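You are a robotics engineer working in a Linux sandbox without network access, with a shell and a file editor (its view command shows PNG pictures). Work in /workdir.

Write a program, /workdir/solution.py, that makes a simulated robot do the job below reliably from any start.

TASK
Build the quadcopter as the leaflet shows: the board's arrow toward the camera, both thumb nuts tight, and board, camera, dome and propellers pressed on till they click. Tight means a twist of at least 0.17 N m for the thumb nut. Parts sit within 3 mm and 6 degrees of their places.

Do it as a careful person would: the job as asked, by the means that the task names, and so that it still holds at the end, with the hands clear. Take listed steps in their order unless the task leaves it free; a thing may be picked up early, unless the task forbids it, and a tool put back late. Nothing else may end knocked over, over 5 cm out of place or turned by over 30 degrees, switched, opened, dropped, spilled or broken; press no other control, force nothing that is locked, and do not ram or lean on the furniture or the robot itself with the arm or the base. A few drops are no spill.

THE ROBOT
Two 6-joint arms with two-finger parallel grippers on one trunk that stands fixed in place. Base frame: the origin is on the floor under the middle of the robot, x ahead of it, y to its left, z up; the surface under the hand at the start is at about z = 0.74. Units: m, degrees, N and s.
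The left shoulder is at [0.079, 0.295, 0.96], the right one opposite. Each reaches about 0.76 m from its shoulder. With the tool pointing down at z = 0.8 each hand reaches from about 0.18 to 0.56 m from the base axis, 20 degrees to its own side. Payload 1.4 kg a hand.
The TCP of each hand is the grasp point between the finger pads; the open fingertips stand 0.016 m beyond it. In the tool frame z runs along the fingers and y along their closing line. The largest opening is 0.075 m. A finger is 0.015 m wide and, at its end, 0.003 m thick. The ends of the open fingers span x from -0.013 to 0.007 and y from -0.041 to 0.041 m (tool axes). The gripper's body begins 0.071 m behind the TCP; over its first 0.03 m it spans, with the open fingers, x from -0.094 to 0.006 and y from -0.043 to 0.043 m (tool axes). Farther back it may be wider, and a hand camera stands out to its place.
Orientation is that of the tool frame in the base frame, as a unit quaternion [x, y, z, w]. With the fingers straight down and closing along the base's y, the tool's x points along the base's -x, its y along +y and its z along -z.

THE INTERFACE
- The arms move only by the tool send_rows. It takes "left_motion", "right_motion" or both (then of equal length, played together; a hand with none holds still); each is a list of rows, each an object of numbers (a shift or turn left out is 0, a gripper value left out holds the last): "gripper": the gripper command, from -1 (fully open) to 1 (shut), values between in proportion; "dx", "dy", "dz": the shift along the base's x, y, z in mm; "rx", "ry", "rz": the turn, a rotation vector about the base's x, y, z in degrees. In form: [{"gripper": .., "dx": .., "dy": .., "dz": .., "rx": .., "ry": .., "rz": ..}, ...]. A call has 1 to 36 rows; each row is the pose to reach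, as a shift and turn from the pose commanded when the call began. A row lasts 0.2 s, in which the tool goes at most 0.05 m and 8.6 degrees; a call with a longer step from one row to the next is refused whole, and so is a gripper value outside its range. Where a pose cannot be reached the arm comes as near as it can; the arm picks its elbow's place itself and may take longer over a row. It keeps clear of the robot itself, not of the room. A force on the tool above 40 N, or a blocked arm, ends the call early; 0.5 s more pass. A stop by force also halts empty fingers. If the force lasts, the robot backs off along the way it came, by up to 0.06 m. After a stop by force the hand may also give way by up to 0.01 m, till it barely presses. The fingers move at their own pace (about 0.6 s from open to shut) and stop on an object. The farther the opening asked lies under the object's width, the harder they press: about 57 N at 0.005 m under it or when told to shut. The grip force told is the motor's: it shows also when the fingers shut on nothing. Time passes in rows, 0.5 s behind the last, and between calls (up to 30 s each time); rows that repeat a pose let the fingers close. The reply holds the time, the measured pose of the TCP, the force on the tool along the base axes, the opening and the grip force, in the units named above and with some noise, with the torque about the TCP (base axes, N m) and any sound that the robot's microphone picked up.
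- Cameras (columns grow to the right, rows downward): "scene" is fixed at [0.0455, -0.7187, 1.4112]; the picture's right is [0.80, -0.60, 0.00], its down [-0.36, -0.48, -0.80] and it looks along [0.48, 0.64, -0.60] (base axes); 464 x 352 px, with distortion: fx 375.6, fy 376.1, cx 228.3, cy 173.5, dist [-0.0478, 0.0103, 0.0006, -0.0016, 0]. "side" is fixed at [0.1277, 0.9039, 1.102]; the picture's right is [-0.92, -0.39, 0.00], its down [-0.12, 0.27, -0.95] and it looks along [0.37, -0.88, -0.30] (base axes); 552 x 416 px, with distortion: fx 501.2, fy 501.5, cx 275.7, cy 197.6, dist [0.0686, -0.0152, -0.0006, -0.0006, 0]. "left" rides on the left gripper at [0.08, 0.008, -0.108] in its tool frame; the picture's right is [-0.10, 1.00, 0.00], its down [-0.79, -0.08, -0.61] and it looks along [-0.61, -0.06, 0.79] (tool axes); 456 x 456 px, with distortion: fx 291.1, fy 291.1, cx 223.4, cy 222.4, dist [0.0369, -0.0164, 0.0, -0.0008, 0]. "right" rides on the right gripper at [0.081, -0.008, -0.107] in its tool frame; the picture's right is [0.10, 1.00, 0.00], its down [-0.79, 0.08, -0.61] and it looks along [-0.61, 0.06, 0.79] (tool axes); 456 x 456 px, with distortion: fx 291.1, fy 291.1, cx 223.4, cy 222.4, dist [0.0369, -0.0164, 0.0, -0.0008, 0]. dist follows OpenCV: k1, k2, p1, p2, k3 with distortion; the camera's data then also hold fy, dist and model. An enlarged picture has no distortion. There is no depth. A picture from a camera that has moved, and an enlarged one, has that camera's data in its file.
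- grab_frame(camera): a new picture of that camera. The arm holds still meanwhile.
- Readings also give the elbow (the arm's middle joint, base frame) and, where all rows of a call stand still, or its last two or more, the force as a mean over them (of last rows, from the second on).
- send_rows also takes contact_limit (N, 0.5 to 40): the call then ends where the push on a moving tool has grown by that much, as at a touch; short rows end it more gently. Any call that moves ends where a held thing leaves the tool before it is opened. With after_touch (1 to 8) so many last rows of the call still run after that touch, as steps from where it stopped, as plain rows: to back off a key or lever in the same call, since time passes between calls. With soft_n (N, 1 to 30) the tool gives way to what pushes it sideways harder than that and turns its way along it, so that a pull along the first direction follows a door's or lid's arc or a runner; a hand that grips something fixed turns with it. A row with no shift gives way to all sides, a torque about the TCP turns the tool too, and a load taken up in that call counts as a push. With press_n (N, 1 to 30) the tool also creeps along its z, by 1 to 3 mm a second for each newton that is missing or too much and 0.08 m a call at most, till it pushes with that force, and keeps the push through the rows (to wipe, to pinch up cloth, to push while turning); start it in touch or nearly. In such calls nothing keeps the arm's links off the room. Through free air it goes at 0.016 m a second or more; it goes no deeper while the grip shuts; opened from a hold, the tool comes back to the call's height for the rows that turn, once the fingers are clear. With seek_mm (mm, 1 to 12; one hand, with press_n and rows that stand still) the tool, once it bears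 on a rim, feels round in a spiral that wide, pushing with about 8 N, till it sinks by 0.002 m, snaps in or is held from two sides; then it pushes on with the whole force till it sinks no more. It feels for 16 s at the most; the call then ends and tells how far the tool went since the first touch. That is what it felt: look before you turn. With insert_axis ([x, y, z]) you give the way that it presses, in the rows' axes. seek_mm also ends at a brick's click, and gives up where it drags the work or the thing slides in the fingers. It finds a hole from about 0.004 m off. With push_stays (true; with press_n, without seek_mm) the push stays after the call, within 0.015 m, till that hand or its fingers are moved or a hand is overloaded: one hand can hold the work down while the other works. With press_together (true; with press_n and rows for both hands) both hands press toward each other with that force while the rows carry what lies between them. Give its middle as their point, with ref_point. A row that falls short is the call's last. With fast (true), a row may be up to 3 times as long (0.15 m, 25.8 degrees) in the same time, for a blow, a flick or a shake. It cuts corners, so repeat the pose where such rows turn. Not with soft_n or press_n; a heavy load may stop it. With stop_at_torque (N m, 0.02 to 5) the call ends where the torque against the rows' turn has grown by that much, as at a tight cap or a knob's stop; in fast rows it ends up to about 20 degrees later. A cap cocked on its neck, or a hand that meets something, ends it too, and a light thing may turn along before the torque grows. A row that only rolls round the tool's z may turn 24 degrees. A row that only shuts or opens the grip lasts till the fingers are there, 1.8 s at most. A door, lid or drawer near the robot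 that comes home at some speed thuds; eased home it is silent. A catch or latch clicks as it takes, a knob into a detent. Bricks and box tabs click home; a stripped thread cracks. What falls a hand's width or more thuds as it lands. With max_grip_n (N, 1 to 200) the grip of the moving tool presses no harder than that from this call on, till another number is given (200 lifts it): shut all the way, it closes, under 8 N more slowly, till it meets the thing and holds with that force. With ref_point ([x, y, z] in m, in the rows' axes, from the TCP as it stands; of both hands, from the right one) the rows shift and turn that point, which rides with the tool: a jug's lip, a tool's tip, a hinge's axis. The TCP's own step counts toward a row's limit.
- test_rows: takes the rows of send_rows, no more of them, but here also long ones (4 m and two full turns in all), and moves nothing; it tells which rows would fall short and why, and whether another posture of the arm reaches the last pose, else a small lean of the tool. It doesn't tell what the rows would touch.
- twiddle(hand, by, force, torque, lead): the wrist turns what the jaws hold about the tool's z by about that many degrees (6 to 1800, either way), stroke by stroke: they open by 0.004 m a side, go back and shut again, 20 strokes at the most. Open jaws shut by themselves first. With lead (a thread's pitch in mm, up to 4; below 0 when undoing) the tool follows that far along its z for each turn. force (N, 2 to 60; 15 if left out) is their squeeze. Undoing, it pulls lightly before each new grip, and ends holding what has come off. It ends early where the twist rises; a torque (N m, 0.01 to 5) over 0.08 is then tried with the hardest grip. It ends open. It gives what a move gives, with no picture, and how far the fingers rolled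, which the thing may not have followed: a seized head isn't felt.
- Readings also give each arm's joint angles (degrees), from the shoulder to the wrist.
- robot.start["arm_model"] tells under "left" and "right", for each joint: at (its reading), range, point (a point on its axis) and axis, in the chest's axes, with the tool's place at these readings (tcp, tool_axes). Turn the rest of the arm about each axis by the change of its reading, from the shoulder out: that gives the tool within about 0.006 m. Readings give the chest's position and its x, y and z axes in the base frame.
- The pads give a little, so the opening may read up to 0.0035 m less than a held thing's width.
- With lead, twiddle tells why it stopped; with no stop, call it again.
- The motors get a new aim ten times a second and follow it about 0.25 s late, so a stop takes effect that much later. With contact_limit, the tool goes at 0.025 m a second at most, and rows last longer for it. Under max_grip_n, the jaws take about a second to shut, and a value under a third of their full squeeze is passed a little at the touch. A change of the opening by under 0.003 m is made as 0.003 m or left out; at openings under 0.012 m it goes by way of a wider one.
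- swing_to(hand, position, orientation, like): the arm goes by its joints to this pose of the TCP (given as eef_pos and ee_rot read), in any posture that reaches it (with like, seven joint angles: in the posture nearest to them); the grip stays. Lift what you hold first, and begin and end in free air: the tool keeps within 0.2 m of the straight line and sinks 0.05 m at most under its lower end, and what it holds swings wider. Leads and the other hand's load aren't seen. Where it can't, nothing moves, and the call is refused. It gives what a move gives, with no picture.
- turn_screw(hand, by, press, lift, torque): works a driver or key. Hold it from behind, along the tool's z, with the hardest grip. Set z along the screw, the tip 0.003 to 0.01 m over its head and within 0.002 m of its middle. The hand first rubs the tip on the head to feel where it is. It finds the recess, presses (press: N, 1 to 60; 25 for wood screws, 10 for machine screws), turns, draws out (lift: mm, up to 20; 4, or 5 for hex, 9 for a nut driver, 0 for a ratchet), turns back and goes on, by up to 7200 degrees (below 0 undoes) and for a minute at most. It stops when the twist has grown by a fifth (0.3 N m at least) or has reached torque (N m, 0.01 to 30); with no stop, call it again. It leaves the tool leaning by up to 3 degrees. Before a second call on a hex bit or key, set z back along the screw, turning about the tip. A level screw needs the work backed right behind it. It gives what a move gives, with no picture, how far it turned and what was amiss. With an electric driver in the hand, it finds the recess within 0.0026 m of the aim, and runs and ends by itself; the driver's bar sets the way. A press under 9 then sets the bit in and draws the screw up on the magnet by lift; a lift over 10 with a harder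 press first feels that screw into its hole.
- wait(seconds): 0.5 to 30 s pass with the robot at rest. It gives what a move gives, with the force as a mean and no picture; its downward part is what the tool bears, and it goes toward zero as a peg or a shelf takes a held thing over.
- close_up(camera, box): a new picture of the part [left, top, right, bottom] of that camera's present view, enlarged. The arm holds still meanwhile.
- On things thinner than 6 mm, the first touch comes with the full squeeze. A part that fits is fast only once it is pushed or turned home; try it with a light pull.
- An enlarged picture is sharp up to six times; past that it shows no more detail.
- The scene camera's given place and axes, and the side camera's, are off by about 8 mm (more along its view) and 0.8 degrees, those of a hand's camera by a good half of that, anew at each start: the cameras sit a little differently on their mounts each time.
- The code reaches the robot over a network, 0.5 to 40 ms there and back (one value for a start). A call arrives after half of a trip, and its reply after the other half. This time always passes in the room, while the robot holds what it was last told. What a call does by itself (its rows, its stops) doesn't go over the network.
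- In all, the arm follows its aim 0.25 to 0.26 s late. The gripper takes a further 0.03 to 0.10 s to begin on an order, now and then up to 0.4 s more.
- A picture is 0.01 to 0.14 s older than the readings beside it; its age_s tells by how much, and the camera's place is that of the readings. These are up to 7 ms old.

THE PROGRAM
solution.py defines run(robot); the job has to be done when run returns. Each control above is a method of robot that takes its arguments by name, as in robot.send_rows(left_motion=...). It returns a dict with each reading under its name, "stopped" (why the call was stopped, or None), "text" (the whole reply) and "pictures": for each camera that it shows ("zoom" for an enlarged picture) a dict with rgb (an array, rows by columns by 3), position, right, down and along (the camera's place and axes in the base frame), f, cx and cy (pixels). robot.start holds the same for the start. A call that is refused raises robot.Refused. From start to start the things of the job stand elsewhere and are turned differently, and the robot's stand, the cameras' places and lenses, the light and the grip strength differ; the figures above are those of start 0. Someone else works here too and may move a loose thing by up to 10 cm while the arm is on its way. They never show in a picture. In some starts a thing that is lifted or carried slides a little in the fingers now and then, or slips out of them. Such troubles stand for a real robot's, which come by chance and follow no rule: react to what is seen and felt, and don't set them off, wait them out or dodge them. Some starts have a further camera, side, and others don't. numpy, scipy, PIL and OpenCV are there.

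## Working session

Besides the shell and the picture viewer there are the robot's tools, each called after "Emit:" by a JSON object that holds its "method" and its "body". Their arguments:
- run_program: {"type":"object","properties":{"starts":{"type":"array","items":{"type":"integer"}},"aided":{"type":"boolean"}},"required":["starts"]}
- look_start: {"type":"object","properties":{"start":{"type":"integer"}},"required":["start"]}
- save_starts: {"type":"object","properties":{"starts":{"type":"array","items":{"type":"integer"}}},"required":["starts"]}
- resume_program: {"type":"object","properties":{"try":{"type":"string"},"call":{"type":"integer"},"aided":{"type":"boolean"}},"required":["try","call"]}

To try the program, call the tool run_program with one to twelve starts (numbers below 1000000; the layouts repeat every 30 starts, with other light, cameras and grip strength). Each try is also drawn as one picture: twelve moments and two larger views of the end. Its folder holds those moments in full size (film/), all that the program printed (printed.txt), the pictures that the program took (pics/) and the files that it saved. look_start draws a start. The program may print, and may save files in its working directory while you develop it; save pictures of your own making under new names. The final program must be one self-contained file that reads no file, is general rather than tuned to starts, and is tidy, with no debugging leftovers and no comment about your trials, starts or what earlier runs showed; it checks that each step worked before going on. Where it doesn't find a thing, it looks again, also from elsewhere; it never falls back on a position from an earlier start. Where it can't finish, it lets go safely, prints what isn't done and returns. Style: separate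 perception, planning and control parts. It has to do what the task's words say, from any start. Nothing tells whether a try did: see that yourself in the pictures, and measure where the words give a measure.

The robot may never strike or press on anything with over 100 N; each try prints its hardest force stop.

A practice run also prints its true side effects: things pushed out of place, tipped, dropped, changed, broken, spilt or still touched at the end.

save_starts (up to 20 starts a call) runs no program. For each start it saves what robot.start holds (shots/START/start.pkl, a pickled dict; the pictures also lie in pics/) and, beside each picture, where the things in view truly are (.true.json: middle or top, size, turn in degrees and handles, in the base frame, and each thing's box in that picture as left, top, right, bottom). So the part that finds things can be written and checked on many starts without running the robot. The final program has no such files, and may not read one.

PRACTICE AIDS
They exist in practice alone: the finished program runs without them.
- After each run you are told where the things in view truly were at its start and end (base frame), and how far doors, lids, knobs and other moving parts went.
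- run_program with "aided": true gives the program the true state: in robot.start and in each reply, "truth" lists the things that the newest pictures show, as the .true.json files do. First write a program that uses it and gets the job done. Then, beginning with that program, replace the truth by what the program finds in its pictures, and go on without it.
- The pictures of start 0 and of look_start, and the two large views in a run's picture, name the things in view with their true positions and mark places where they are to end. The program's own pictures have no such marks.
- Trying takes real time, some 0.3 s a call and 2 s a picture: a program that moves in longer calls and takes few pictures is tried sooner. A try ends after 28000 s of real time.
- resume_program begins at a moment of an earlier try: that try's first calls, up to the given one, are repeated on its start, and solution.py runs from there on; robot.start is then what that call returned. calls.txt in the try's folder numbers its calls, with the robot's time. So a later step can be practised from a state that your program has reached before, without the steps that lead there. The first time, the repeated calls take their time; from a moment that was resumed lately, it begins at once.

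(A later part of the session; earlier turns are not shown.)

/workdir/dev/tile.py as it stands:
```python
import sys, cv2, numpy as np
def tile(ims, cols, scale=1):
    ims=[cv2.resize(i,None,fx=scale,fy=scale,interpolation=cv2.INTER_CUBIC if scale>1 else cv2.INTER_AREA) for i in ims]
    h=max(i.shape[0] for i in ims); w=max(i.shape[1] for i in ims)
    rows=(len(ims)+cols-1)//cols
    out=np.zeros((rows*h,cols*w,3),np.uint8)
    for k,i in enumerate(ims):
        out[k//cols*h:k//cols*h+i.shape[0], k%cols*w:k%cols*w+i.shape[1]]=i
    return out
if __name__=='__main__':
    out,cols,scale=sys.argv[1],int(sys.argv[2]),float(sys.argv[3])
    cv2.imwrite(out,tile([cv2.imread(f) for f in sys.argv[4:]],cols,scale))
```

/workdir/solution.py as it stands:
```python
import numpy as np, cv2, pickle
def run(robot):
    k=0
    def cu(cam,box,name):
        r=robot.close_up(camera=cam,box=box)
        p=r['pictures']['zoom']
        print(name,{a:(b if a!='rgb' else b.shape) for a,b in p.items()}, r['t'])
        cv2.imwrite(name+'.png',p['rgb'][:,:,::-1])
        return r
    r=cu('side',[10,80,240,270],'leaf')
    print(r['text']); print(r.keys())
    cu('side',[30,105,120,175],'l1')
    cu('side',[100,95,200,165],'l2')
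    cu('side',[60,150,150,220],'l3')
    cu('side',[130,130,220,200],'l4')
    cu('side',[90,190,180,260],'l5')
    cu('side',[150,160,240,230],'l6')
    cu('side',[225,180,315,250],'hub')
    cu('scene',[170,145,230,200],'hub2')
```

Emit:
{"method": "run_program", "body": {"starts": [0], "aided": true}}

```text
start 0: the program crashed; ended at 0 s after 1 calls; force stops 0; side effects: none; picture: runs/003_start0/film.png
truly, at the start (base frame, m): quadcopter hub middle [0.515, 0.034, 0.773], turned 179.0 degrees; motor arm middle [0.477, -0.193, 0.765], turned -165.0 degrees; rotor guard middle [0.454, -0.354, 0.754], turned 132.0 degrees; motor arm middle [0.459, 0.146, 0.765], turned -178.0 degrees; rotor guard middle [0.621, 0.267, 0.754], turned 89.0 degrees; motor arm middle [0.481, 0.264, 0.765], turned 92.0 degrees; rotor guard middle [0.596, 0.393, 0.754], turned -78.0 degrees; motor arm middle [0.634, -0.167, 0.765], turned -113.0 degrees; rotor guard middle [0.678, -0.345, 0.754], turned -71.0 degrees; top plate middle [0.49, -0.1, 0.748], turned 0.0 degrees; flight battery middle [0.295, 0.305, 0.755], turned 24.0 degrees; kit propeller middle [0.295, -0.302, 0.748], turned -96.0 degrees; kit propeller middle [0.364, 0.382, 0.748], turned 175.0 degrees; kit propeller middle [0.442, 0.426, 0.748], turned 1.0 degrees; kit propeller middle [0.374, 0.022, 0.748], turned 3.0 degrees; control board middle [0.372, 0.31, 0.745], turned 150.0 degrees
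truly, at the end (base frame, m): quadcopter hub middle [0.515, 0.034, 0.773], turned 179.0 degrees; motor arm middle [0.477, -0.193, 0.765], turned -165.0 degrees; rotor guard middle [0.454, -0.354, 0.754], turned 132.0 degrees; motor arm middle [0.459, 0.146, 0.765], turned -178.0 degrees; rotor guard middle [0.621, 0.267, 0.754], turned 89.0 degrees; motor arm middle [0.481, 0.264, 0.765], turned 92.0 degrees; rotor guard middle [0.596, 0.393, 0.754], turned -78.0 degrees; motor arm middle [0.634, -0.167, 0.765], turned -113.0 degrees; rotor guard middle [0.678, -0.345, 0.754], turned -71.0 degrees; top plate middle [0.49, -0.1, 0.748], turned 0.0 degrees; flight battery middle [0.295, 0.305, 0.755], turned 24.0 degrees; kit propeller middle [0.295, -0.302, 0.748], turned -96.0 degrees; kit propeller middle [0.364, 0.382, 0.748], turned 175.0 degrees; kit propeller middle [0.442, 0.426, 0.748], turned 1.0 degrees; kit propeller middle [0.374, 0.022, 0.748], turned 3.0 degrees; control board middle [0.372, 0.31, 0.745], turned 150.0 degrees
Traceback (most recent call last):
  File "solution.py", line 10, in run
    r=cu('side',[10,80,240,270],'leaf')
  File "solution.py", line 7, in cu
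    print(name,{a:(b if a!='rgb' else b.shape) for a,b in p.items()}, r['t'])
                                                                      ~^^^^^
KeyError: 't'
```

```bash
cd /workdir; sed -i "s/, r\['t'\])/)/" solution.py
```

```text
(no output)
```

Emit:
{"method": "run_program", "body": {"starts": [0], "aided": true}}

```text
start 0: the program ran to its end; ended at 1 s after 9 calls; force stops 0; side effects: none; picture: runs/004_start0/film.png
truly, at the start (base frame, m): quadcopter hub middle [0.515, 0.034, 0.773], turned 179.0 degrees; motor arm middle [0.477, -0.193, 0.765], turned -165.0 degrees; rotor guard middle [0.454, -0.354, 0.754], turned 132.0 degrees; motor arm middle [0.459, 0.146, 0.765], turned -178.0 degrees; rotor guard middle [0.621, 0.267, 0.754], turned 89.0 degrees; motor arm middle [0.481, 0.264, 0.765], turned 92.0 degrees; rotor guard middle [0.596, 0.393, 0.754], turned -78.0 degrees; motor arm middle [0.634, -0.167, 0.765], turned -113.0 degrees; rotor guard middle [0.678, -0.345, 0.754], turned -71.0 degrees; top plate middle [0.49, -0.1, 0.748], turned 0.0 degrees; flight battery middle [0.295, 0.305, 0.755], turned 24.0 degrees; kit propeller middle [0.295, -0.302, 0.748], turned -96.0 degrees; kit propeller middle [0.364, 0.382, 0.748], turned 175.0 degrees; kit propeller middle [0.442, 0.426, 0.748], turned 1.0 degrees; kit propeller middle [0.374, 0.022, 0.748], turned 3.0 degrees; control board middle [0.372, 0.31, 0.745], turned 150.0 degrees
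truly, at the end (base frame, m): quadcopter hub middle [0.515, 0.034, 0.773], turned 179.0 degrees; motor arm middle [0.477, -0.193, 0.765], turned -165.0 degrees; rotor guard middle [0.454, -0.354, 0.754], turned 132.0 degrees; motor arm middle [0.459, 0.146, 0.765], turned -178.0 degrees; rotor guard middle [0.621, 0.267, 0.754], turned 89.0 degrees; motor arm middle [0.481, 0.264, 0.765], turned 92.0 degrees; rotor guard middle [0.596, 0.393, 0.754], turned -78.0 degrees; motor arm middle [0.634, -0.167, 0.765], turned -113.0 degrees; rotor guard middle [0.678, -0.345, 0.754], turned -71.0 degrees; top plate middle [0.49, -0.1, 0.748], turned 0.0 degrees; flight battery middle [0.295, 0.305, 0.755], turned 24.0 degrees; kit propeller middle [0.295, -0.302, 0.748], turned -96.0 degrees; kit propeller middle [0.364, 0.382, 0.748], turned 175.0 degrees; kit propeller middle [0.442, 0.426, 0.748], turned 1.0 degrees; kit propeller middle [0.374, 0.022, 0.748], turned 3.0 degrees; control board middle [0.372, 0.31, 0.745], turned 150.0 degrees
leaf {'position': array([0.1277, 0.9039, 1.102 ]), 'right': array([-0.9196, -0.3928,  0.    ]), 'down': array([-0.1171,  0.2742, -0.9545]), 'along': array([ 0.3749, -0.8778, -0.2982]), 'f': 1105.1, 'cx': 602.7, 'cy': 257.8, 'age_s': 0.054, 'rgb': (417, 552, 3)}
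2.20 times; it has an f, cx and cy of its own
dict_keys(['stopped', 'text', '2.20 times; it has an f, cx and cy of its own', 'truth', 'pictures'])
l1 {'position': array([0.1277, 0.9039, 1.102 ]), 'right': array([-0.9196, -0.3928,  0.    ]), 'down': array([-0.1171,  0.2742, -0.9545]), 'along': array([ 0.3749, -0.8778, -0.2982]), 'f': 3009.4, 'cx': 1465.0, 'cy': 550.1, 'age_s': 0.048, 'rgb': (417, 552, 3)}
l2 {'position': array([0.1277, 0.9039, 1.102 ]), 'right': array([-0.9196, -0.3928,  0.    ]), 'down': array([-0.1171,  0.2742, -0.9545]), 'along': array([ 0.3749, -0.8778, -0.2982]), 'f': 2801.7, 'cx': 973.0, 'cy': 583.8, 'age_s': 0.041, 'rgb': (417, 552, 3)}
l3 {'position': array([0.1277, 0.9039, 1.102 ]), 'right': array([-0.9196, -0.3928,  0.    ]), 'down': array([-0.1171,  0.2742, -0.9545]), 'along': array([ 0.3749, -0.8778, -0.2982]), 'f': 3002.2, 'cx': 1288.1, 'cy': 283.4, 'age_s': 0.091, 'rgb': (417, 552, 3)}
l4 {'position': array([0.1277, 0.9039, 1.102 ]), 'right': array([-0.9196, -0.3928,  0.    ]), 'down': array([-0.1171,  0.2742, -0.9545]), 'along': array([ 0.3749, -0.8778, -0.2982]), 'f': 2995.0, 'cx': 874.5, 'cy': 402.6, 'age_s': 0.085, 'rgb': (417, 552, 3)}
l5 {'position': array([0.1277, 0.9039, 1.102 ]), 'right': array([-0.9196, -0.3928,  0.    ]), 'down': array([-0.1171,  0.2742, -0.9545]), 'along': array([ 0.3749, -0.8778, -0.2982]), 'f': 3002.2, 'cx': 1112.3, 'cy': 45.0, 'age_s': 0.079, 'rgb': (417, 552, 3)}
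l6 {'position': array([0.1277, 0.9039, 1.102 ]), 'right': array([-0.9196, -0.3928,  0.    ]), 'down': array([-0.1171,  0.2742, -0.9545]), 'along': array([ 0.3749, -0.8778, -0.2982]), 'f': 2991.5, 'cx': 755.8, 'cy': 224.0, 'age_s': 0.062, 'rgb': (417, 552, 3)}
hub {'position': array([0.1277, 0.9039, 1.102 ]), 'right': array([-0.9196, -0.3928,  0.    ]), 'down': array([-0.1171,  0.2742, -0.9545]), 'along': array([ 0.3749, -0.8778, -0.2982]), 'f': 2991.5, 'cx': 309.8, 'cy': 104.7, 'age_s': 0.046, 'rgb': (417, 552, 3)}
hub2 {'position': array([ 0.0455, -0.7187,  1.4112]), 'right': array([ 0.8012, -0.5984,  0.    ]), 'down': array([-0.3575, -0.4787, -0.8019]), 'along': array([ 0.4799,  0.6425, -0.5974]), 'f': 2422.8, 'cx': 414.6, 'cy': 183.7, 'age_s': 0.059, 'rgb': (354, 464, 3)}
```

```bash
cd /workdir; ls . runs/004_start0 runs/004_start0/*; D=runs/004_start0; python3 dev/tile.py v/a.png 3 1.15 $D/{leaf,l1,l2,l3,l4,l5,l6,hub,hub2}.png
```

```text
runs/004_start0/calls.txt
runs/004_start0/film.png
runs/004_start0/hub.png
runs/004_start0/hub2.png
runs/004_start0/l1.png
runs/004_start0/l2.png
runs/004_start0/l3.png
runs/004_start0/l4.png
runs/004_start0/l5.png
runs/004_start0/l6.png
runs/004_start0/leaf.png
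runs/004_start0/printed.txt
runs/004_start0/solution.py

.:
dev
pics
runs
shots
solution.py
start0
v

runs/004_start0:
calls.txt
film
film.png
hub.png
hub2.png
l1.png
l2.png
l3.png
l4.png
l5.png
l6.png
leaf.png
pics
printed.txt
solution.py

runs/004_start0/film:
00_0s.png
01_0s.png
02_0s.png
03_0s.png
04_0s.png
05_0s.png
06_1s.png
07_1s.png
08_1s.png
09_1s.png
10_1s.png
11_1s.png

runs/004_start0/pics:
000_left.json
000_left.png
000_right.json
000_right.png
000_scene.json
000_scene.png
000_side.json
000_side.png
001_zoom.json
001_zoom.png
002_zoom.json
002_zoom.png
003_zoom.json
003_zoom.png
004_zoom.json
004_zoom.png
005_zoom.json
005_zoom.png
006_zoom.json
006_zoom.png
007_zoom.json
007_zoom.png
008_zoom.json
008_zoom.png
009_zoom.json
009_zoom.png
```

View /workdir/v/a.png

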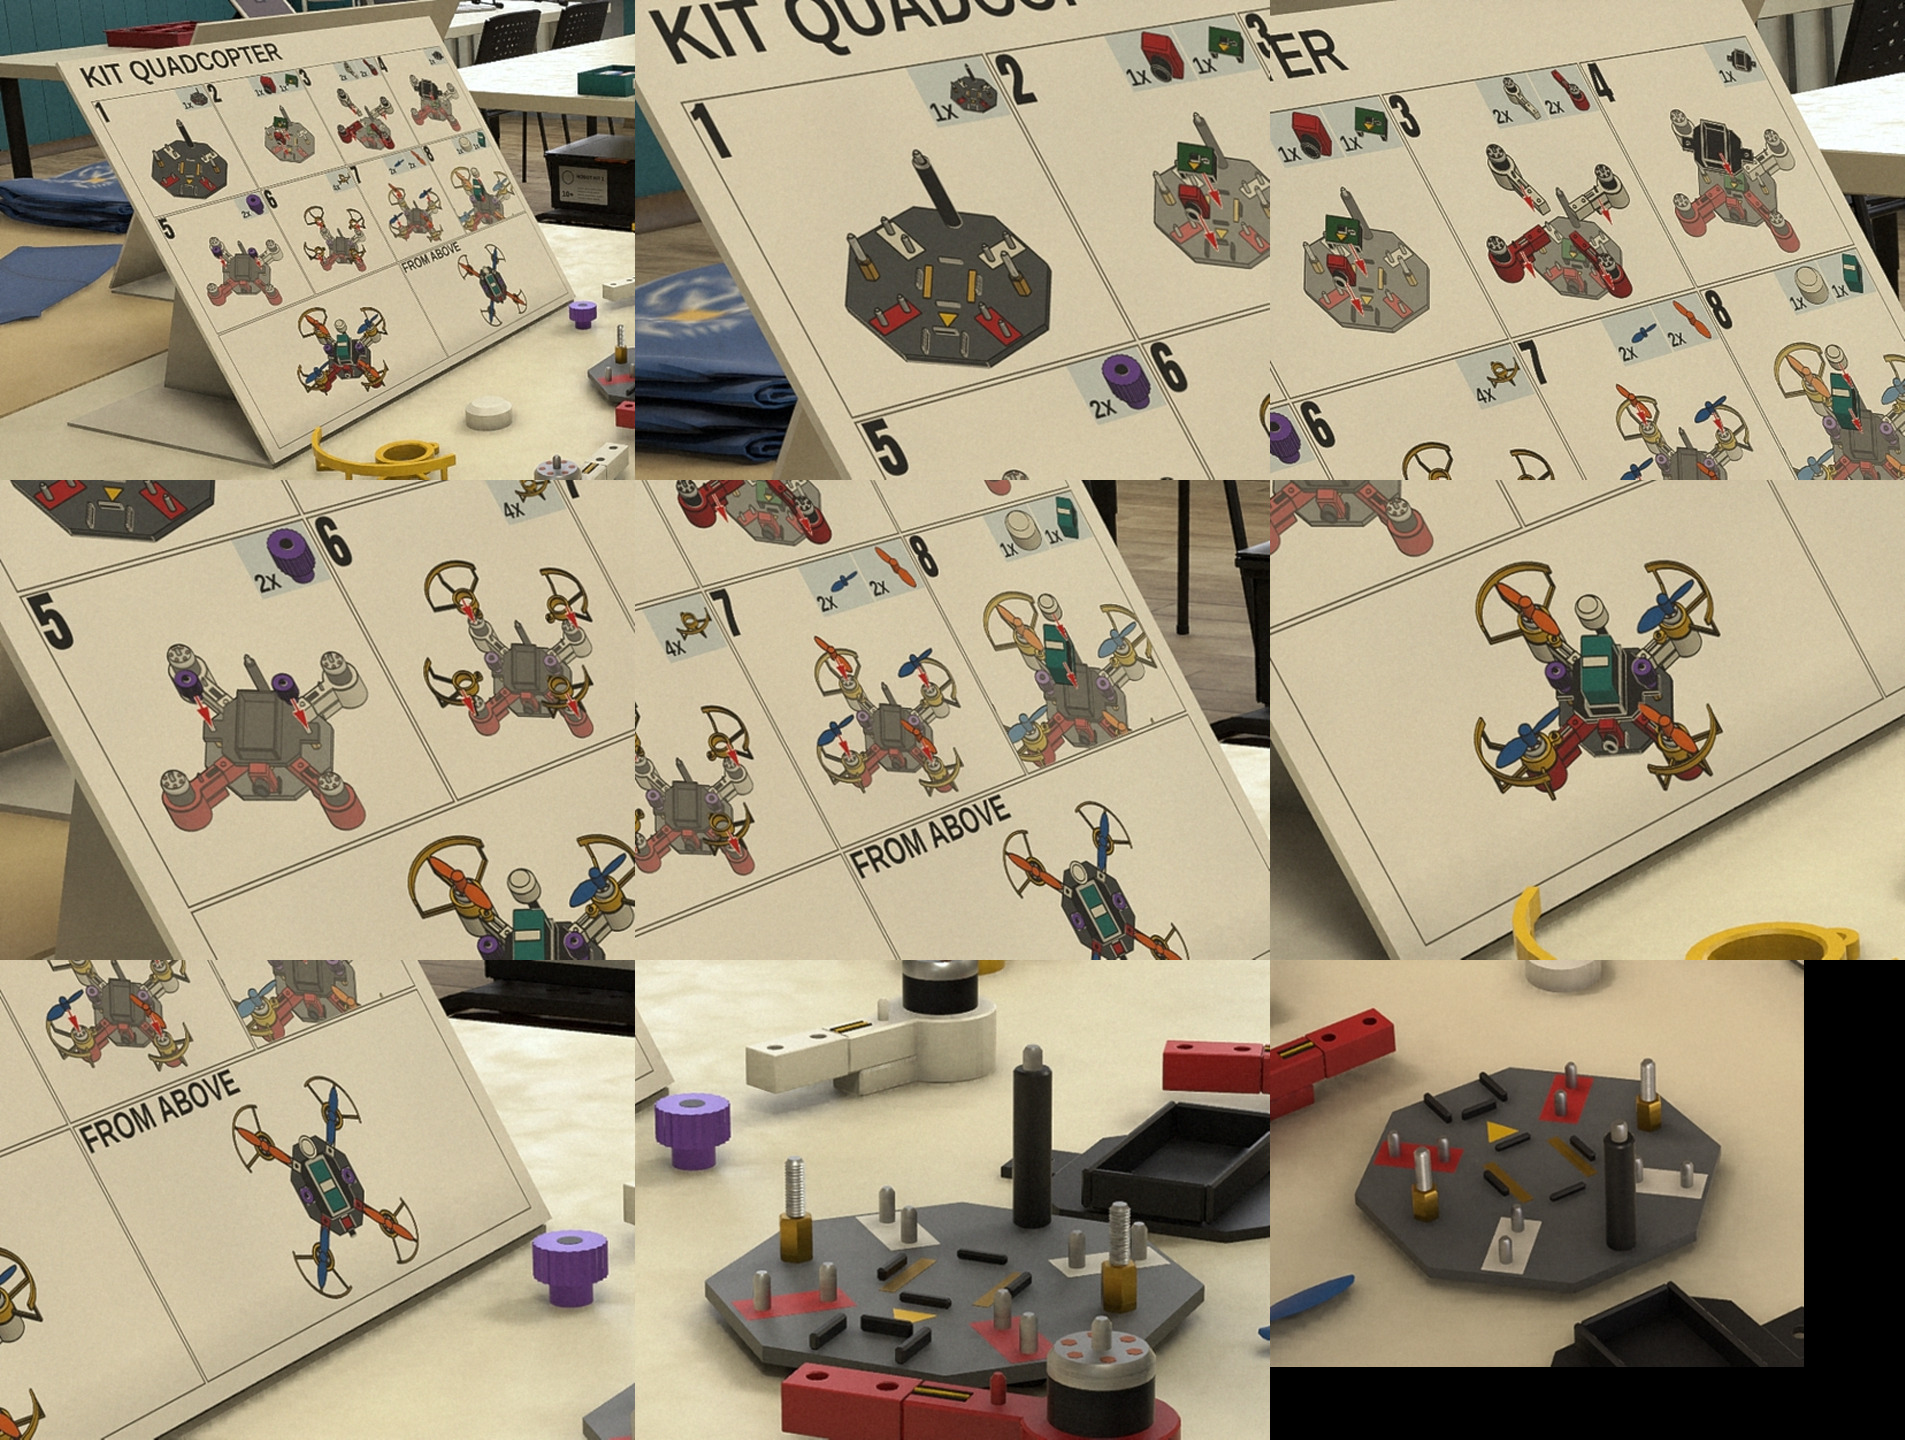

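View /workdir/runs/004_start0/film.png

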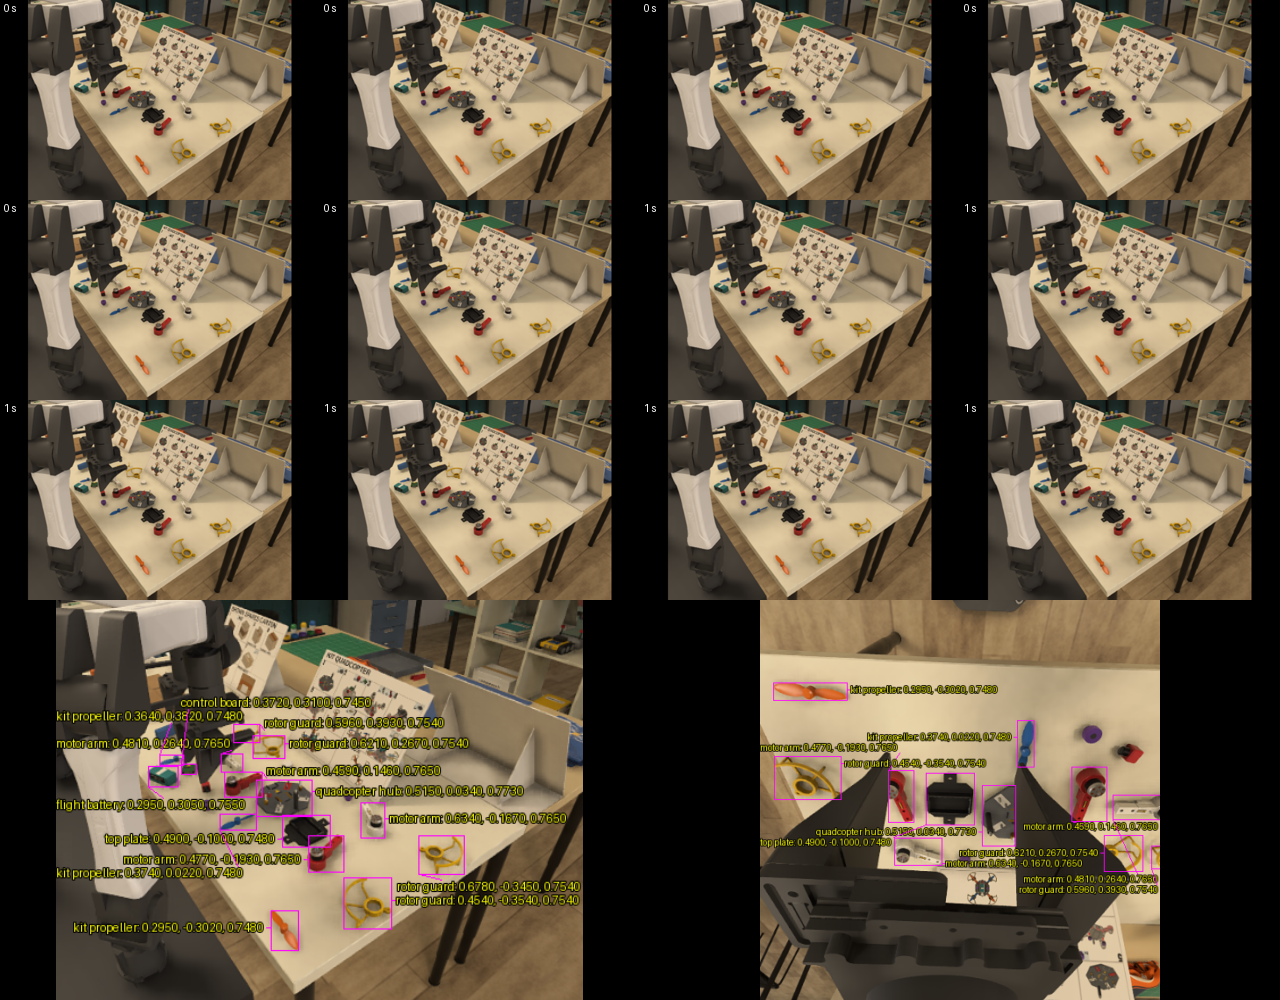

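```bash
cd /workdir; cat > dev/lay.py <<'E'
import json, glob, numpy as np, pickle
allt={}
for s in range(30):
    th={}
    for c in ['scene','right','left','side']:
        d=json.load(open(f'shots/{s}/pics/000_{c}.true.json'))
        for t in d['things']:
            th[(t['name'],tuple(t['centre']))]=t
    allt[s]=list(th.values())
    hub=[t for t in th.values() if 'hub' in t['name']][0]
    pl=[t for t in th.values() if 'plate' in t['name']]
    st=pickle.load(open(f'shots/{s}/start.pkl','rb'))
    print(s,len(th),hub['centre'],hub['yaw'],hub['foot_top_z'],pl[0]['centre'] if pl else None,pl[0]['yaw'] if pl else None, st['chest position'],np.round(st['pictures']['scene']['position'],2), st['pictures']['scene']['rgb'].shape[:2],st['pictures']['left']['rgb'].shape[:2],st['pictures']['left']['f'],np.round(st['pictures']['side']['position'],2))
names=set(t['name'] for s in allt for t in allt[s])
print(names)
for n in names:
    P=np.array([t['centre'] for s in allt for t in allt[s] if t['name']==n])
    print(n,len(P),P.min(0),P.max(0),set(tuple(t['size']) for s in allt for t in allt[s] if t['name']==n), set(t['tilt'] for s in allt for t in allt[s] if t['name']==n))
pickle.dump(allt,open('dev/allt.pkl','wb'))
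import cv2
im=np.full((1100,1700,3),255,np.uint8)
col={'quadcopter hub':(0,0,0),'motor arm':(0,0,255),'rotor guard':(0,180,220),'top plate':(120,120,120),'flight battery':(160,160,0),'kit propeller':(255,0,0),'control board':(0,160,0)}
def px(x,y): return (int(850-y*1400),int(1090-x*1300))
for s in allt:
    for t in allt[s]:
        x,y,_=t['centre']; a=np.radians(t['yaw'])
        c=col.get(t['name'],(255,0,255))
        cv2.circle(im,px(x,y),4,c,-1); cv2.line(im,px(x,y),px(x+.02*np.cos(a),y+.02*np.sin(a)),c,1)
for x in np.arange(0,.85,.1): cv2.line(im,px(x,-.6),px(x,.6),(220,220,220),1); cv2.putText(im,f'{x:.1f}',px(x,.6),0,.6,(0,0,0))
for y in np.arange(-.6,.61,.1): cv2.line(im,px(0,y),px(.8,y),(220,220,220),1); cv2.putText(im,f'{y:.1f}',px(0.01,y),0,.6,(0,0,0))
for y in(-.3,.3):
    for r in (.3,.4,.5,.6): cv2.circle(im,px(.06,y),int(r*1350),(200,255,200),1)
cv2.imwrite('v/a.png',im)
E
python3 dev/lay.py; python3 -c "import matplotlib; print(matplotlib.__version__)"; pip list 2>/dev/null; which gcc g++ cc
```

```text
0 16 [0.515, 0.034, 0.773] 179.0 [0.74, 0.807] [0.49, -0.1, 0.748] 0.0 [0.0001, -0.0, 0.9602] [ 0.05 -0.72  1.41] (352, 464) (456, 456) 291.1 [0.13 0.9  1.1 ]
1 16 [0.455, -0.007, 0.773] -76.0 [0.74, 0.807] [0.44, -0.15, 0.748] 0.0 [-0.0002, 0.0001, 0.96] [ 1.14 -0.17  1.49] (352, 464) (456, 456) 291.1 [ 0.08 -1.25  1.11]
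2 16 [0.361, 0.173, 0.773] -72.0 [0.74, 0.807] [0.499, -0.079, 0.748] -21.0 [-0.0001, 0.0001, 0.96] [1.05 0.42 1.49] (352, 464) (456, 456) 291.1 [0.   0.77 1.2 ]
3 16 [0.482, 0.038, 0.773] -95.0 [0.74, 0.807] [0.49, -0.1, 0.748] 0.0 [0.0002, -0.0001, 0.9601] [0.97 0.6  1.47] (352, 464) (456, 456) 291.1 [-0.06  1.11  1.41]
4 16 [0.484, 0.092, 0.773] -91.0 [0.74, 0.807] [0.49, -0.05, 0.748] 0.0 [-0.0, -0.0001, 0.9598] [ 1.   -0.12  1.62] (352, 464) (456, 456) 291.1 [0.12 1.28 1.2 ]
5 16 [0.45, -0.015, 0.773] -90.0 [0.74, 0.807] [0.295, 0.001, 0.748] 9.0 [-0.0001, 0.0001, 0.9599] [1.01 0.21 1.6 ] (352, 464) (456, 456) 291.1 [ 0.03 -0.81  1.22]
6 16 [0.477, -0.106, 0.773] -90.0 [0.74, 0.807] [0.479, -0.238, 0.748] -2.0 [-0.0002, 0.0, 0.9601] [-0.16 -1.45  1.85] (352, 464) (456, 456) 291.1 [ 0.09 -0.95  1.31]
7 16 [0.516, 0.001, 0.773] -3.0 [0.74, 0.807] [0.501, -0.148, 0.748] 0.0 [-0.0, -0.0001, 0.9599] [ 0.12 -1.07  1.67] (352, 464) (456, 456) 291.1 [0.04 0.8  1.15]
8 16 [0.49, 0.254, 0.773] -99.0 [0.74, 0.807] [0.457, 0.098, 0.748] 2.0 [0.0002, -0.0, 0.9602] [ 0.13 -0.42  1.73] (352, 464) (456, 456) 291.1 [-0.1   1.02  1.08]
9 16 [0.497, 0.059, 0.773] -106.0 [0.74, 0.807] [0.511, -0.093, 0.748] -6.0 [-0.0, -0.0001, 0.9601] [-0.02  1.05  1.59] (352, 464) (456, 456) 291.1 [ 0.17 -0.86  1.13]
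10 16 [0.45, -0.015, 0.773] -90.0 [0.74, 0.807] [0.455, -0.15, 0.748] 1.0 [-0.0001, 0.0, 0.9601] [ 0.93 -0.5   1.52] (352, 464) (456, 456) 291.1 [-0.15 -1.18  1.26]
11 16 [0.467, -0.115, 0.773] -90.0 [0.74, 0.807] [0.44, -0.25, 0.748] 0.0 [-0.0002, -0.0, 0.9602] [ 0.88 -0.4   1.67] (352, 464) (456, 456) 291.1 [0.15 0.77 1.13]
12 16 [0.5, 0.035, 0.773] -90.0 [0.74, 0.807] [0.465, -0.095, 0.748] -1.0 [-0.0002, 0.0, 0.9603] [ 0.98 -0.21  1.64] (352, 464) (456, 456) 291.1 [0.26 0.85 1.19]
13 16 [0.533, 0.03, 0.773] -92.0 [0.74, 0.807] [0.459, -0.12, 0.748] -3.0 [0.0001, 0.0001, 0.9601] [ 1.11 -0.15  1.63] (352, 464) (456, 456) 291.1 [ 0.1  -0.81  1.09]
14 16 [0.446, -0.012, 0.773] -94.0 [0.74, 0.807] [0.44, -0.15, 0.748] 0.0 [0.0001, 0.0, 0.9599] [0.68 0.53 1.62] (352, 464) (456, 456) 291.1 [0.11 0.86 1.2 ]
15 16 [0.54, -0.061, 0.773] 77.0 [0.74, 0.807] [0.49, -0.2, 0.748] 0.0 [0.0001, 0.0, 0.96] [0.87 0.29 1.68] (352, 464) (456, 456) 291.1 [0.22 0.81 1.15]
16 16 [0.502, 0.109, 0.773] -78.0 [0.74, 0.807] [0.482, -0.046, 0.748] 0.0 [0.0001, 0.0002, 0.96] [ 0.12 -0.44  1.66] (352, 464) (456, 456) 291.1 [0.14 0.87 1.22]
17 16 [0.5, -0.015, 0.773] -90.0 [0.74, 0.807] [0.49, -0.15, 0.748] 0.0 [0.0001, -0.0002, 0.9599] [ 1.11 -0.15  1.59] (352, 464) (456, 456) 291.1 [-0.01  0.77  1.09]
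18 16 [0.475, 0.105, 0.773] -100.0 [0.74, 0.807] [0.486, -0.051, 0.748] -4.0 [-0.0, 0.0001, 0.96] [0.59 0.86 1.4 ] (352, 464) (456, 456) 291.1 [0.03 0.88 1.07]
19 16 [0.505, -0.065, 0.773] -93.0 [0.74, 0.807] [0.49, -0.2, 0.748] 0.0 [-0.0001, -0.0, 0.9601] [ 1.06 -0.57  1.37] (352, 464) (456, 456) 291.1 [-0.02 -0.77  1.17]
20 16 [0.481, -0.005, 0.773] -80.0 [0.74, 0.807] [0.465, -0.16, 0.748] -2.0 [0.0001, -0.0, 0.96] [0.72 0.62 1.56] (352, 464) (456, 456) 291.1 [-0.09 -1.13  1.13]
21 16 [0.453, 0.031, 0.773] -90.0 [0.74, 0.807] [0.456, -0.112, 0.748] 13.0 [-0.0, 0.0001, 0.96] [ 0.12 -0.73  1.44] (352, 464) (456, 456) 291.1 [0.12 0.82 1.15]
22 16 [0.5, -0.065, 0.773] -90.0 [0.74, 0.807] [0.49, -0.2, 0.748] 0.0 [0.0001, -0.0001, 0.9599] [0.74 0.67 1.52] (352, 464) (456, 456) 291.1 [ 0.11 -0.8   1.27]
23 16 [0.538, -0.114, 0.773] -92.0 [0.74, 0.807] [0.547, -0.285, 0.748] 0.0 [0.0001, -0.0001, 0.9601] [0.21 0.92 1.57] (352, 464) (456, 456) 291.1 [ 0.05 -1.25  1.16]
24 16 [0.456, 0.058, 0.773] -89.0 [0.74, 0.807] [0.44, -0.1, 0.748] 0.0 [-0.0002, 0.0, 0.9599] [1.17 0.06 1.49] (352, 464) (456, 456) 291.1 [ 0.07 -0.81  1.22]
25 16 [0.468, 0.04, 0.773] -88.0 [0.74, 0.807] [0.445, -0.105, 0.748] -5.0 [-0.0001, 0.0001, 0.96] [0.26 0.78 1.45] (352, 464) (456, 456) 291.1 [ 0.02 -0.79  1.15]
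26 16 [0.507, -0.07, 0.773] -92.0 [0.74, 0.807] [0.49, -0.2, 0.748] 0.0 [0.0001, -0.0, 0.96] [0.03 0.9  1.63] (352, 464) (456, 456) 291.1 [ 0.15 -0.9   1.09]
27 16 [0.45, -0.065, 0.773] -90.0 [0.74, 0.807] [0.44, -0.2, 0.748] 0.0 [-0.0001, 0.0001, 0.9601] [ 0.13 -0.85  1.38] (352, 464) (456, 456) 291.1 [0.27 0.83 1.09]
28 16 [0.553, -0.101, 0.773] 83.0 [0.74, 0.807] [0.402, -0.162, 0.748] -101.0 [0.0001, 0.0, 0.9599] [0.9  0.51 1.41] (352, 464) (456, 456) 291.1 [-0.05 -0.98  1.2 ]
29 16 [0.574, 0.066, 0.773] 98.0 [0.74, 0.807] [0.523, -0.075, 0.748] 5.0 [0.0002, 0.0001, 0.9599] [0.16 0.49 1.68] (352, 464) (456, 456) 291.1 [ 0.06 -0.78  1.11]
{'flight battery', 'top plate', 'quadcopter hub', 'kit propeller', 'motor arm', 'control board', 'rotor guard'}
flight battery 30 [ 0.234 -0.215  0.755] [0.675 0.378 0.755] {(0.037, 0.074, 0.03)} {0}
top plate 30 [ 0.295 -0.285  0.748] [0.547 0.098 0.748] {(0.124, 0.088, 0.017)} {0}
quadcopter hub 30 [ 0.361 -0.115  0.773] [0.574 0.254 0.773] {(0.136, 0.136, 0.067)} {0}
kit propeller 120 [ 0.239 -0.508  0.748] [0.769 0.634 0.748] {(0.1, 0.018, 0.016)} {0}
motor arm 120 [ 0.253 -0.421  0.765] [0.641 0.542 0.765] {(0.106, 0.041, 0.051)} {0}
control board 30 [ 0.255 -0.183  0.745] [0.664 0.427 0.745] {(0.036, 0.036, 0.011)} {0}
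rotor guard 120 [ 0.454 -0.5    0.754] [0.8   0.591 0.754] {(0.094, 0.111, 0.028)} {0}Traceback (most recent call last):
  File "<string>", line 1, in <module>
    import matplotlib; print(matplotlib.__version__)
    ^^^^^^^^^^^^^^^^^
ModuleNotFoundError: No module named 'matplotlib'
which: no gcc in (/usr/local/sbin:/usr/local/bin:/usr/sbin:/usr/bin:/sbin:/bin)
which: no g++ in (/usr/local/sbin:/usr/local/bin:/usr/sbin:/usr/bin:/sbin:/bin)
which: no cc in (/usr/local/sbin:/usr/local/bin:/usr/sbin:/usr/bin:/sbin:/bin)
```

View /workdir/v/a.png

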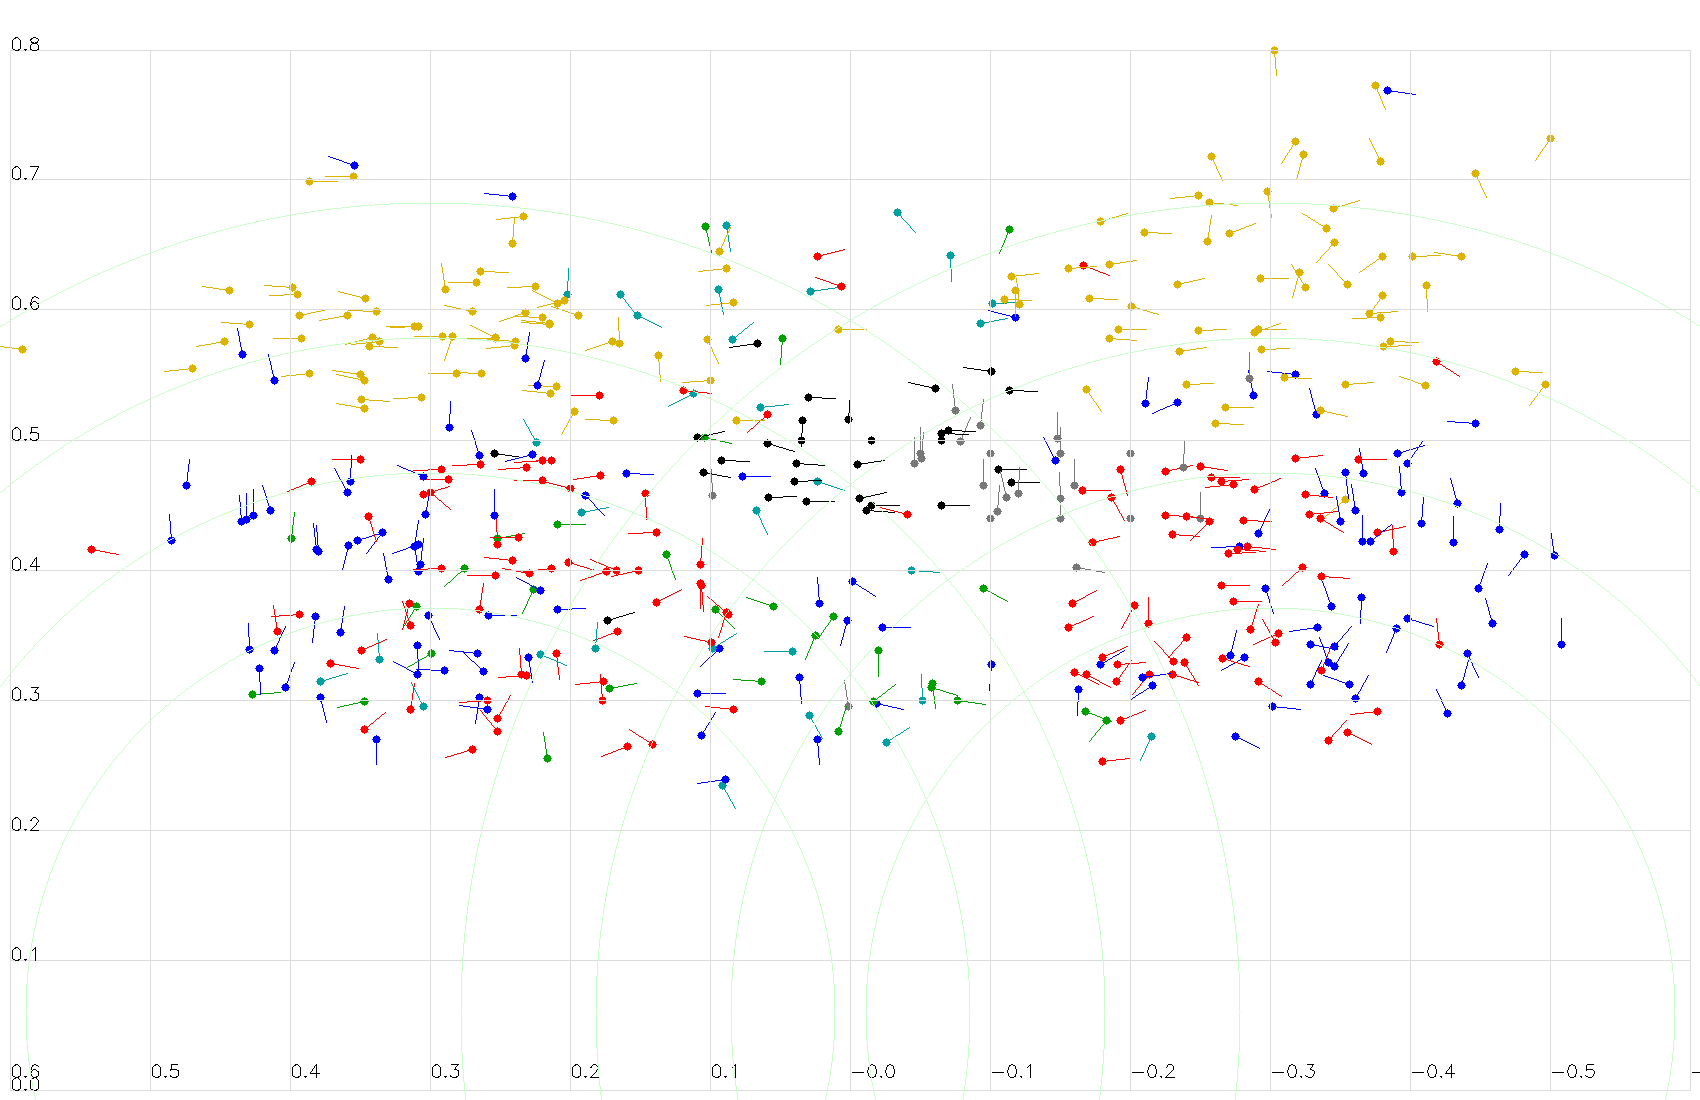

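```bash
cd /workdir; cat > solution.py <<'E'
import numpy as np, cv2, pickle, time
def run(robot):
    def show(n,r,t0):
        print('##',n,'real %.2f'%(time.time()-t0),list(r.get('pictures',{}).keys()))
        print(r['text'])
    t0=time.time(); r=robot.send_rows(left_motion=[{'dx':20,'dz':-20},{'dx':40,'dz':-40}]); show('move',r,t0); print(list(r.keys())); print(r.get('truth'))
    t0=time.time(); r=robot.wait(seconds=1); show('wait',r,t0)
    t0=time.time(); r=robot.grab_frame(camera='left'); show('grab',r,t0)
    t0=time.time(); r=robot.close_up(camera='left',box=[150,120,300,270]); show('zoom',r,t0)
    t0=time.time(); r=robot.test_rows(left_motion=[{'dx':200,'dz':-100},{'dx':300,'dz':-150}]); show('test',r,t0)
    t0=time.time(); r=robot.swing_to(hand='left',position=[0.4,0.15,0.9],orientation=[0,1,0,0]); show('swing',r,t0)
    t0=time.time(); r=robot.send_rows(left_motion=[{'dz':1*k} for k in range(36)]); show('move',r,t0)
    t0=time.time(); r=robot.send_rows(left_motion=[{'gripper':1}],right_motion=[{'gripper':0}]); show('grip',r,t0)
    print([m for m in dir(robot) if not m.startswith('_')])
E
```

```text
(no output)
```

Emit:
{"method": "run_program", "body": {"starts": [0]}}

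```text
start 0: the program ran to its end; ended at 12 s after 8 calls; force stops 0; side effects: none; picture: runs/005_start0/film.png
truly, at the start (base frame, m): quadcopter hub middle [0.515, 0.034, 0.773], turned 179.0 degrees; motor arm middle [0.477, -0.193, 0.765], turned -165.0 degrees; rotor guard middle [0.454, -0.354, 0.754], turned 132.0 degrees; motor arm middle [0.459, 0.146, 0.765], turned -178.0 degrees; rotor guard middle [0.621, 0.267, 0.754], turned 89.0 degrees; motor arm middle [0.481, 0.264, 0.765], turned 92.0 degrees; rotor guard middle [0.596, 0.393, 0.754], turned -78.0 degrees; motor arm middle [0.634, -0.167, 0.765], turned -113.0 degrees; rotor guard middle [0.678, -0.345, 0.754], turned -71.0 degrees; top plate middle [0.49, -0.1, 0.748], turned 0.0 degrees; flight battery middle [0.295, 0.305, 0.755], turned 24.0 degrees; kit propeller middle [0.295, -0.302, 0.748], turned -96.0 degrees; kit propeller middle [0.364, 0.382, 0.748], turned 175.0 degrees; kit propeller middle [0.442, 0.426, 0.748], turned 1.0 degrees; kit propeller middle [0.374, 0.022, 0.748], turned 3.0 degrees; control board middle [0.372, 0.31, 0.745], turned 150.0 degrees
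truly, at the end (base frame, m): quadcopter hub middle [0.515, 0.034, 0.773], turned 179.0 degrees; motor arm middle [0.477, -0.193, 0.765], turned -165.0 degrees; rotor guard middle [0.454, -0.354, 0.754], turned 132.0 degrees; motor arm middle [0.459, 0.146, 0.765], turned -178.0 degrees; rotor guard middle [0.621, 0.267, 0.754], turned 89.0 degrees; motor arm middle [0.481, 0.264, 0.765], turned 92.0 degrees; rotor guard middle [0.596, 0.393, 0.754], turned -78.0 degrees; motor arm middle [0.634, -0.167, 0.765], turned -113.0 degrees; rotor guard middle [0.678, -0.345, 0.754], turned -71.0 degrees; top plate middle [0.49, -0.1, 0.748], turned 0.0 degrees; flight battery middle [0.295, 0.305, 0.755], turned 24.0 degrees; kit propeller middle [0.295, -0.302, 0.748], turned -96.0 degrees; kit propeller middle [0.364, 0.382, 0.748], turned 175.0 degrees; kit propeller middle [0.442, 0.426, 0.748], turned 1.0 degrees; kit propeller middle [0.374, 0.022, 0.748], turned 3.0 degrees; control board middle [0.372, 0.31, 0.745], turned 150.0 degrees
ts end (1 is at the shoulder); short by 0.044 m and 0.0 degrees; no clear posture reaches the last pose from here)
## swing real 0.55 []
t: 3.5
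left_eef_pos: [0.4012, 0.1493, 0.9005]
left_ee_rot: [0.0, 1.0, 0.0, 0.005]
left_force: [-7.7, 4.4, -1.3]
left_torque: [-0.04, -0.01, -0.04]
left_width: 0.0751
left_grasp_force: 0.2
left_joint angles: [21.5, 32.6, 0.0, 80.5, 66.3, 90.3, 21.5]
left_elbow: [0.2111, 0.2409, 1.182]
right_eef_pos: [0.256, -0.0936, 1.0101]
right_ee_rot: [0.0, 1.0, 0.003, -0.002]
right_force: [1.7, 0.4, 1.6]
right_torque: [-0.05, 0.04, 0.0]
right_width: 0.0751
right_grasp_force: 0.2
right_joint angles: [40.6, 10.0, 0.0, 86.8, 83.1, 89.7, 40.5]
right_elbow: [0.11, -0.2569, 1.2202]
chest position: [0.0001, -0.0, 0.9602]
chest axes: [[1.0, 0.0, 0.0], [0.0, 1.0, 0.0], [0.0, 0.0, 1.0]]
## move real 4.38 []
t: 11.2
left_eef_pos: [0.3997, 0.1504, 0.9312]
left_ee_rot: [0.0, 1.0, 0.002, -0.004]
left_force: [0.5, -0.1, -0.7]
left_torque: [0.01, -0.07, 0.03]
left_width: 0.0751
left_grasp_force: 0.0
left_joint angles: [21.3, 32.4, 0.0, 74.0, 74.0, 90.0, 21.3]
left_elbow: [0.211, 0.2411, 1.1829]
right_eef_pos: [0.2558, -0.0934, 1.0101]
right_ee_rot: [-0.001, 1.0, 0.002, -0.002]
right_force: [0.5, -0.3, 0.6]
right_torque: [-0.01, 0.01, 0.01]
right_width: 0.0751
right_grasp_force: 0.2
right_joint angles: [40.6, 10.0, 0.0, 86.8, 83.1, 89.7, 40.5]
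right_elbow: [0.11, -0.2569, 1.2202]
left joints allow a turn about the tool's z of: [140.0, -100.0]
chest position: [0.0001, -0.0, 0.9602]
chest axes: [[1.0, 0.0, 0.0], [0.0, 1.0, 0.0], [0.0, 0.0, 1.0]]
## grip real 0.97 []
t: 12.3
left_eef_pos: [0.3997, 0.1498, 0.9317]
left_ee_rot: [0.001, 1.0, 0.001, -0.003]
left_force: [-3.5, 1.7, -2.1]
left_mean force: [0.3, -0.42, -0.61]
left_torque: [0.02, -0.05, -0.03]
left_width: 0.0
left_grasp_force: 44.6
left_joint angles: [21.4, 32.4, 0.0, 73.8, 74.1, 90.0, 21.3]
left_elbow: [0.2099, 0.2411, 1.183]
right_eef_pos: [0.2558, -0.0933, 1.0101]
right_ee_rot: [-0.001, 1.0, 0.002, -0.002]
right_force: [0.5, 0.5, 0.3]
right_mean force: [-0.25, -0.16, -0.32]
right_torque: [-0.01, 0.01, 0.02]
right_width: 0.038
right_grasp_force: 0.1
right_joint angles: [40.6, 10.0, 0.0, 86.8, 83.1, 89.7, 40.5]
right_elbow: [0.11, -0.2569, 1.2202]
left joints allow a turn about the tool's z of: [140.0, -100.0]
right joints allow a turn about the tool's z of: [70.0, -170.0]
chest position: [0.0001, -0.0, 0.9602]
chest axes: [[1.0, 0.0, 0.0], [0.0, 1.0, 0.0], [0.0, 0.0, 1.0]]
['Refused', 'start']
```

```bash
cd /workdir; cat runs/005_start0/calls.txt; ls runs/005_start0/pics
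```

```text
1 1.0 s send_rows
2 2.5 s wait
3 2.5 s grab_frame
4 2.6 s close_up
5 2.6 s test_rows
6 3.5 s swing_to
7 11.2 s send_rows
8 12.3 s send_rows
000_left.json
000_left.png
000_right.json
000_right.png
000_scene.json
000_scene.png
000_side.json
000_side.png
003_left.json
003_left.png
004_zoom.json
004_zoom.png
```

```bash
cd /workdir; grep -v "^right\|^chest" runs/005_start0/printed.txt | head -60 | cut -c1-900
```

```text
## move real 0.60 []
t: 1.0
left_eef_pos: [0.3693, 0.2182, 0.9214]
left_ee_rot: [-0.001, 1.0, 0.003, -0.001]
left_force: [-7.2, 1.5, -1.8]
left_torque: [0.0, 0.03, 0.08]
left_width: 0.0751
left_grasp_force: 0.0
left_joint angles: [13.2, 21.1, 0.0, 92.9, 66.2, 90.3, 13.3]
left_elbow: [0.172, 0.274, 1.2059]
left joints allow a turn about the tool's z of: [140.0, -110.0]
['stopped', 'text', 't', 'left_eef_pos', 'left_ee_rot', 'left_force', 'left_torque', 'left_width', 'left_grasp_force', 'left_joint angles', 'left_elbow', 'right_eef_pos', 'right_ee_rot', 'right_force', 'right_torque', 'right_width', 'right_grasp_force', 'right_joint angles', 'right_elbow', "left joints allow a turn about the tool's z of", 'chest position', 'chest axes', 'pictures']
None
## wait real 0.83 []
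t: 2.5
left_eef_pos: [0.3693, 0.2182, 0.9215]
left_ee_rot: [-0.001, 1.0, 0.003, 0.0]
left_force: [-1.7, -0.4, -0.7]
left_mean force: [-2.61, 0.07, -0.82]
left_torque: [0.02, 0.0, 0.02]
left_width: 0.0751
left_grasp_force: 0.0
left_joint angles: [13.2, 21.0, 0.0, 92.9, 66.2, 90.3, 13.3]
left_elbow: [0.172, 0.274, 1.2059]
## grab real 0.51 ['left']
taken
## zoom real 0.34 ['zoom']
3.05 times; it has an f, cx and cy of its own
## test real 0.11 []
left hand would fall short: row 1, 2 (row 1: joint 4 at its end (1 is at the shoulder); short by 0.044 m and 0.0 degrees; no clear posture reaches the last pose from here)
## swing real 0.55 []
t: 3.5
left_eef_pos: [0.4012, 0.1493, 0.9005]
left_ee_rot: [0.0, 1.0, 0.0, 0.005]
left_force: [-7.7, 4.4, -1.3]
left_torque: [-0.04, -0.01, -0.04]
left_width: 0.0751
left_grasp_force: 0.2
left_joint angles: [21.5, 32.6, 0.0, 80.5, 66.3, 90.3, 21.5]
left_elbow: [0.2111, 0.2409, 1.182]
## move real 4.38 []
t: 11.2
left_eef_pos: [0.3997, 0.1504, 0.9312]
left_ee_rot: [0.0, 1.0, 0.002, -0.004]
left_force: [0.5, -0.1, -0.7]
left_torque: [0.01, -0.07, 0.03]
left_width: 0.0751
left_grasp_force: 0.0
left_joint angles: [21.3, 32.4, 0.0, 74.0, 74.0, 90.0, 21.3]
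left_elbow: [0.211, 0.2411, 1.1829]
left joints allow a turn about the tool's z of: [140.0, -100.0]
## grip real 0.97 []
t: 12.3
left_eef_pos: [0.3997, 0.1498, 0.9317]
left_ee_rot: [0.001, 1.0, 0.001, -0.003]
left_force: [-3.5, 1.7, -2.1]
left_mean force: [0.3, -0.42, -0.61]
left_torque: [0.02, -0.05, -0.03]
left_width: 0.0
left_grasp_force: 44.6
```

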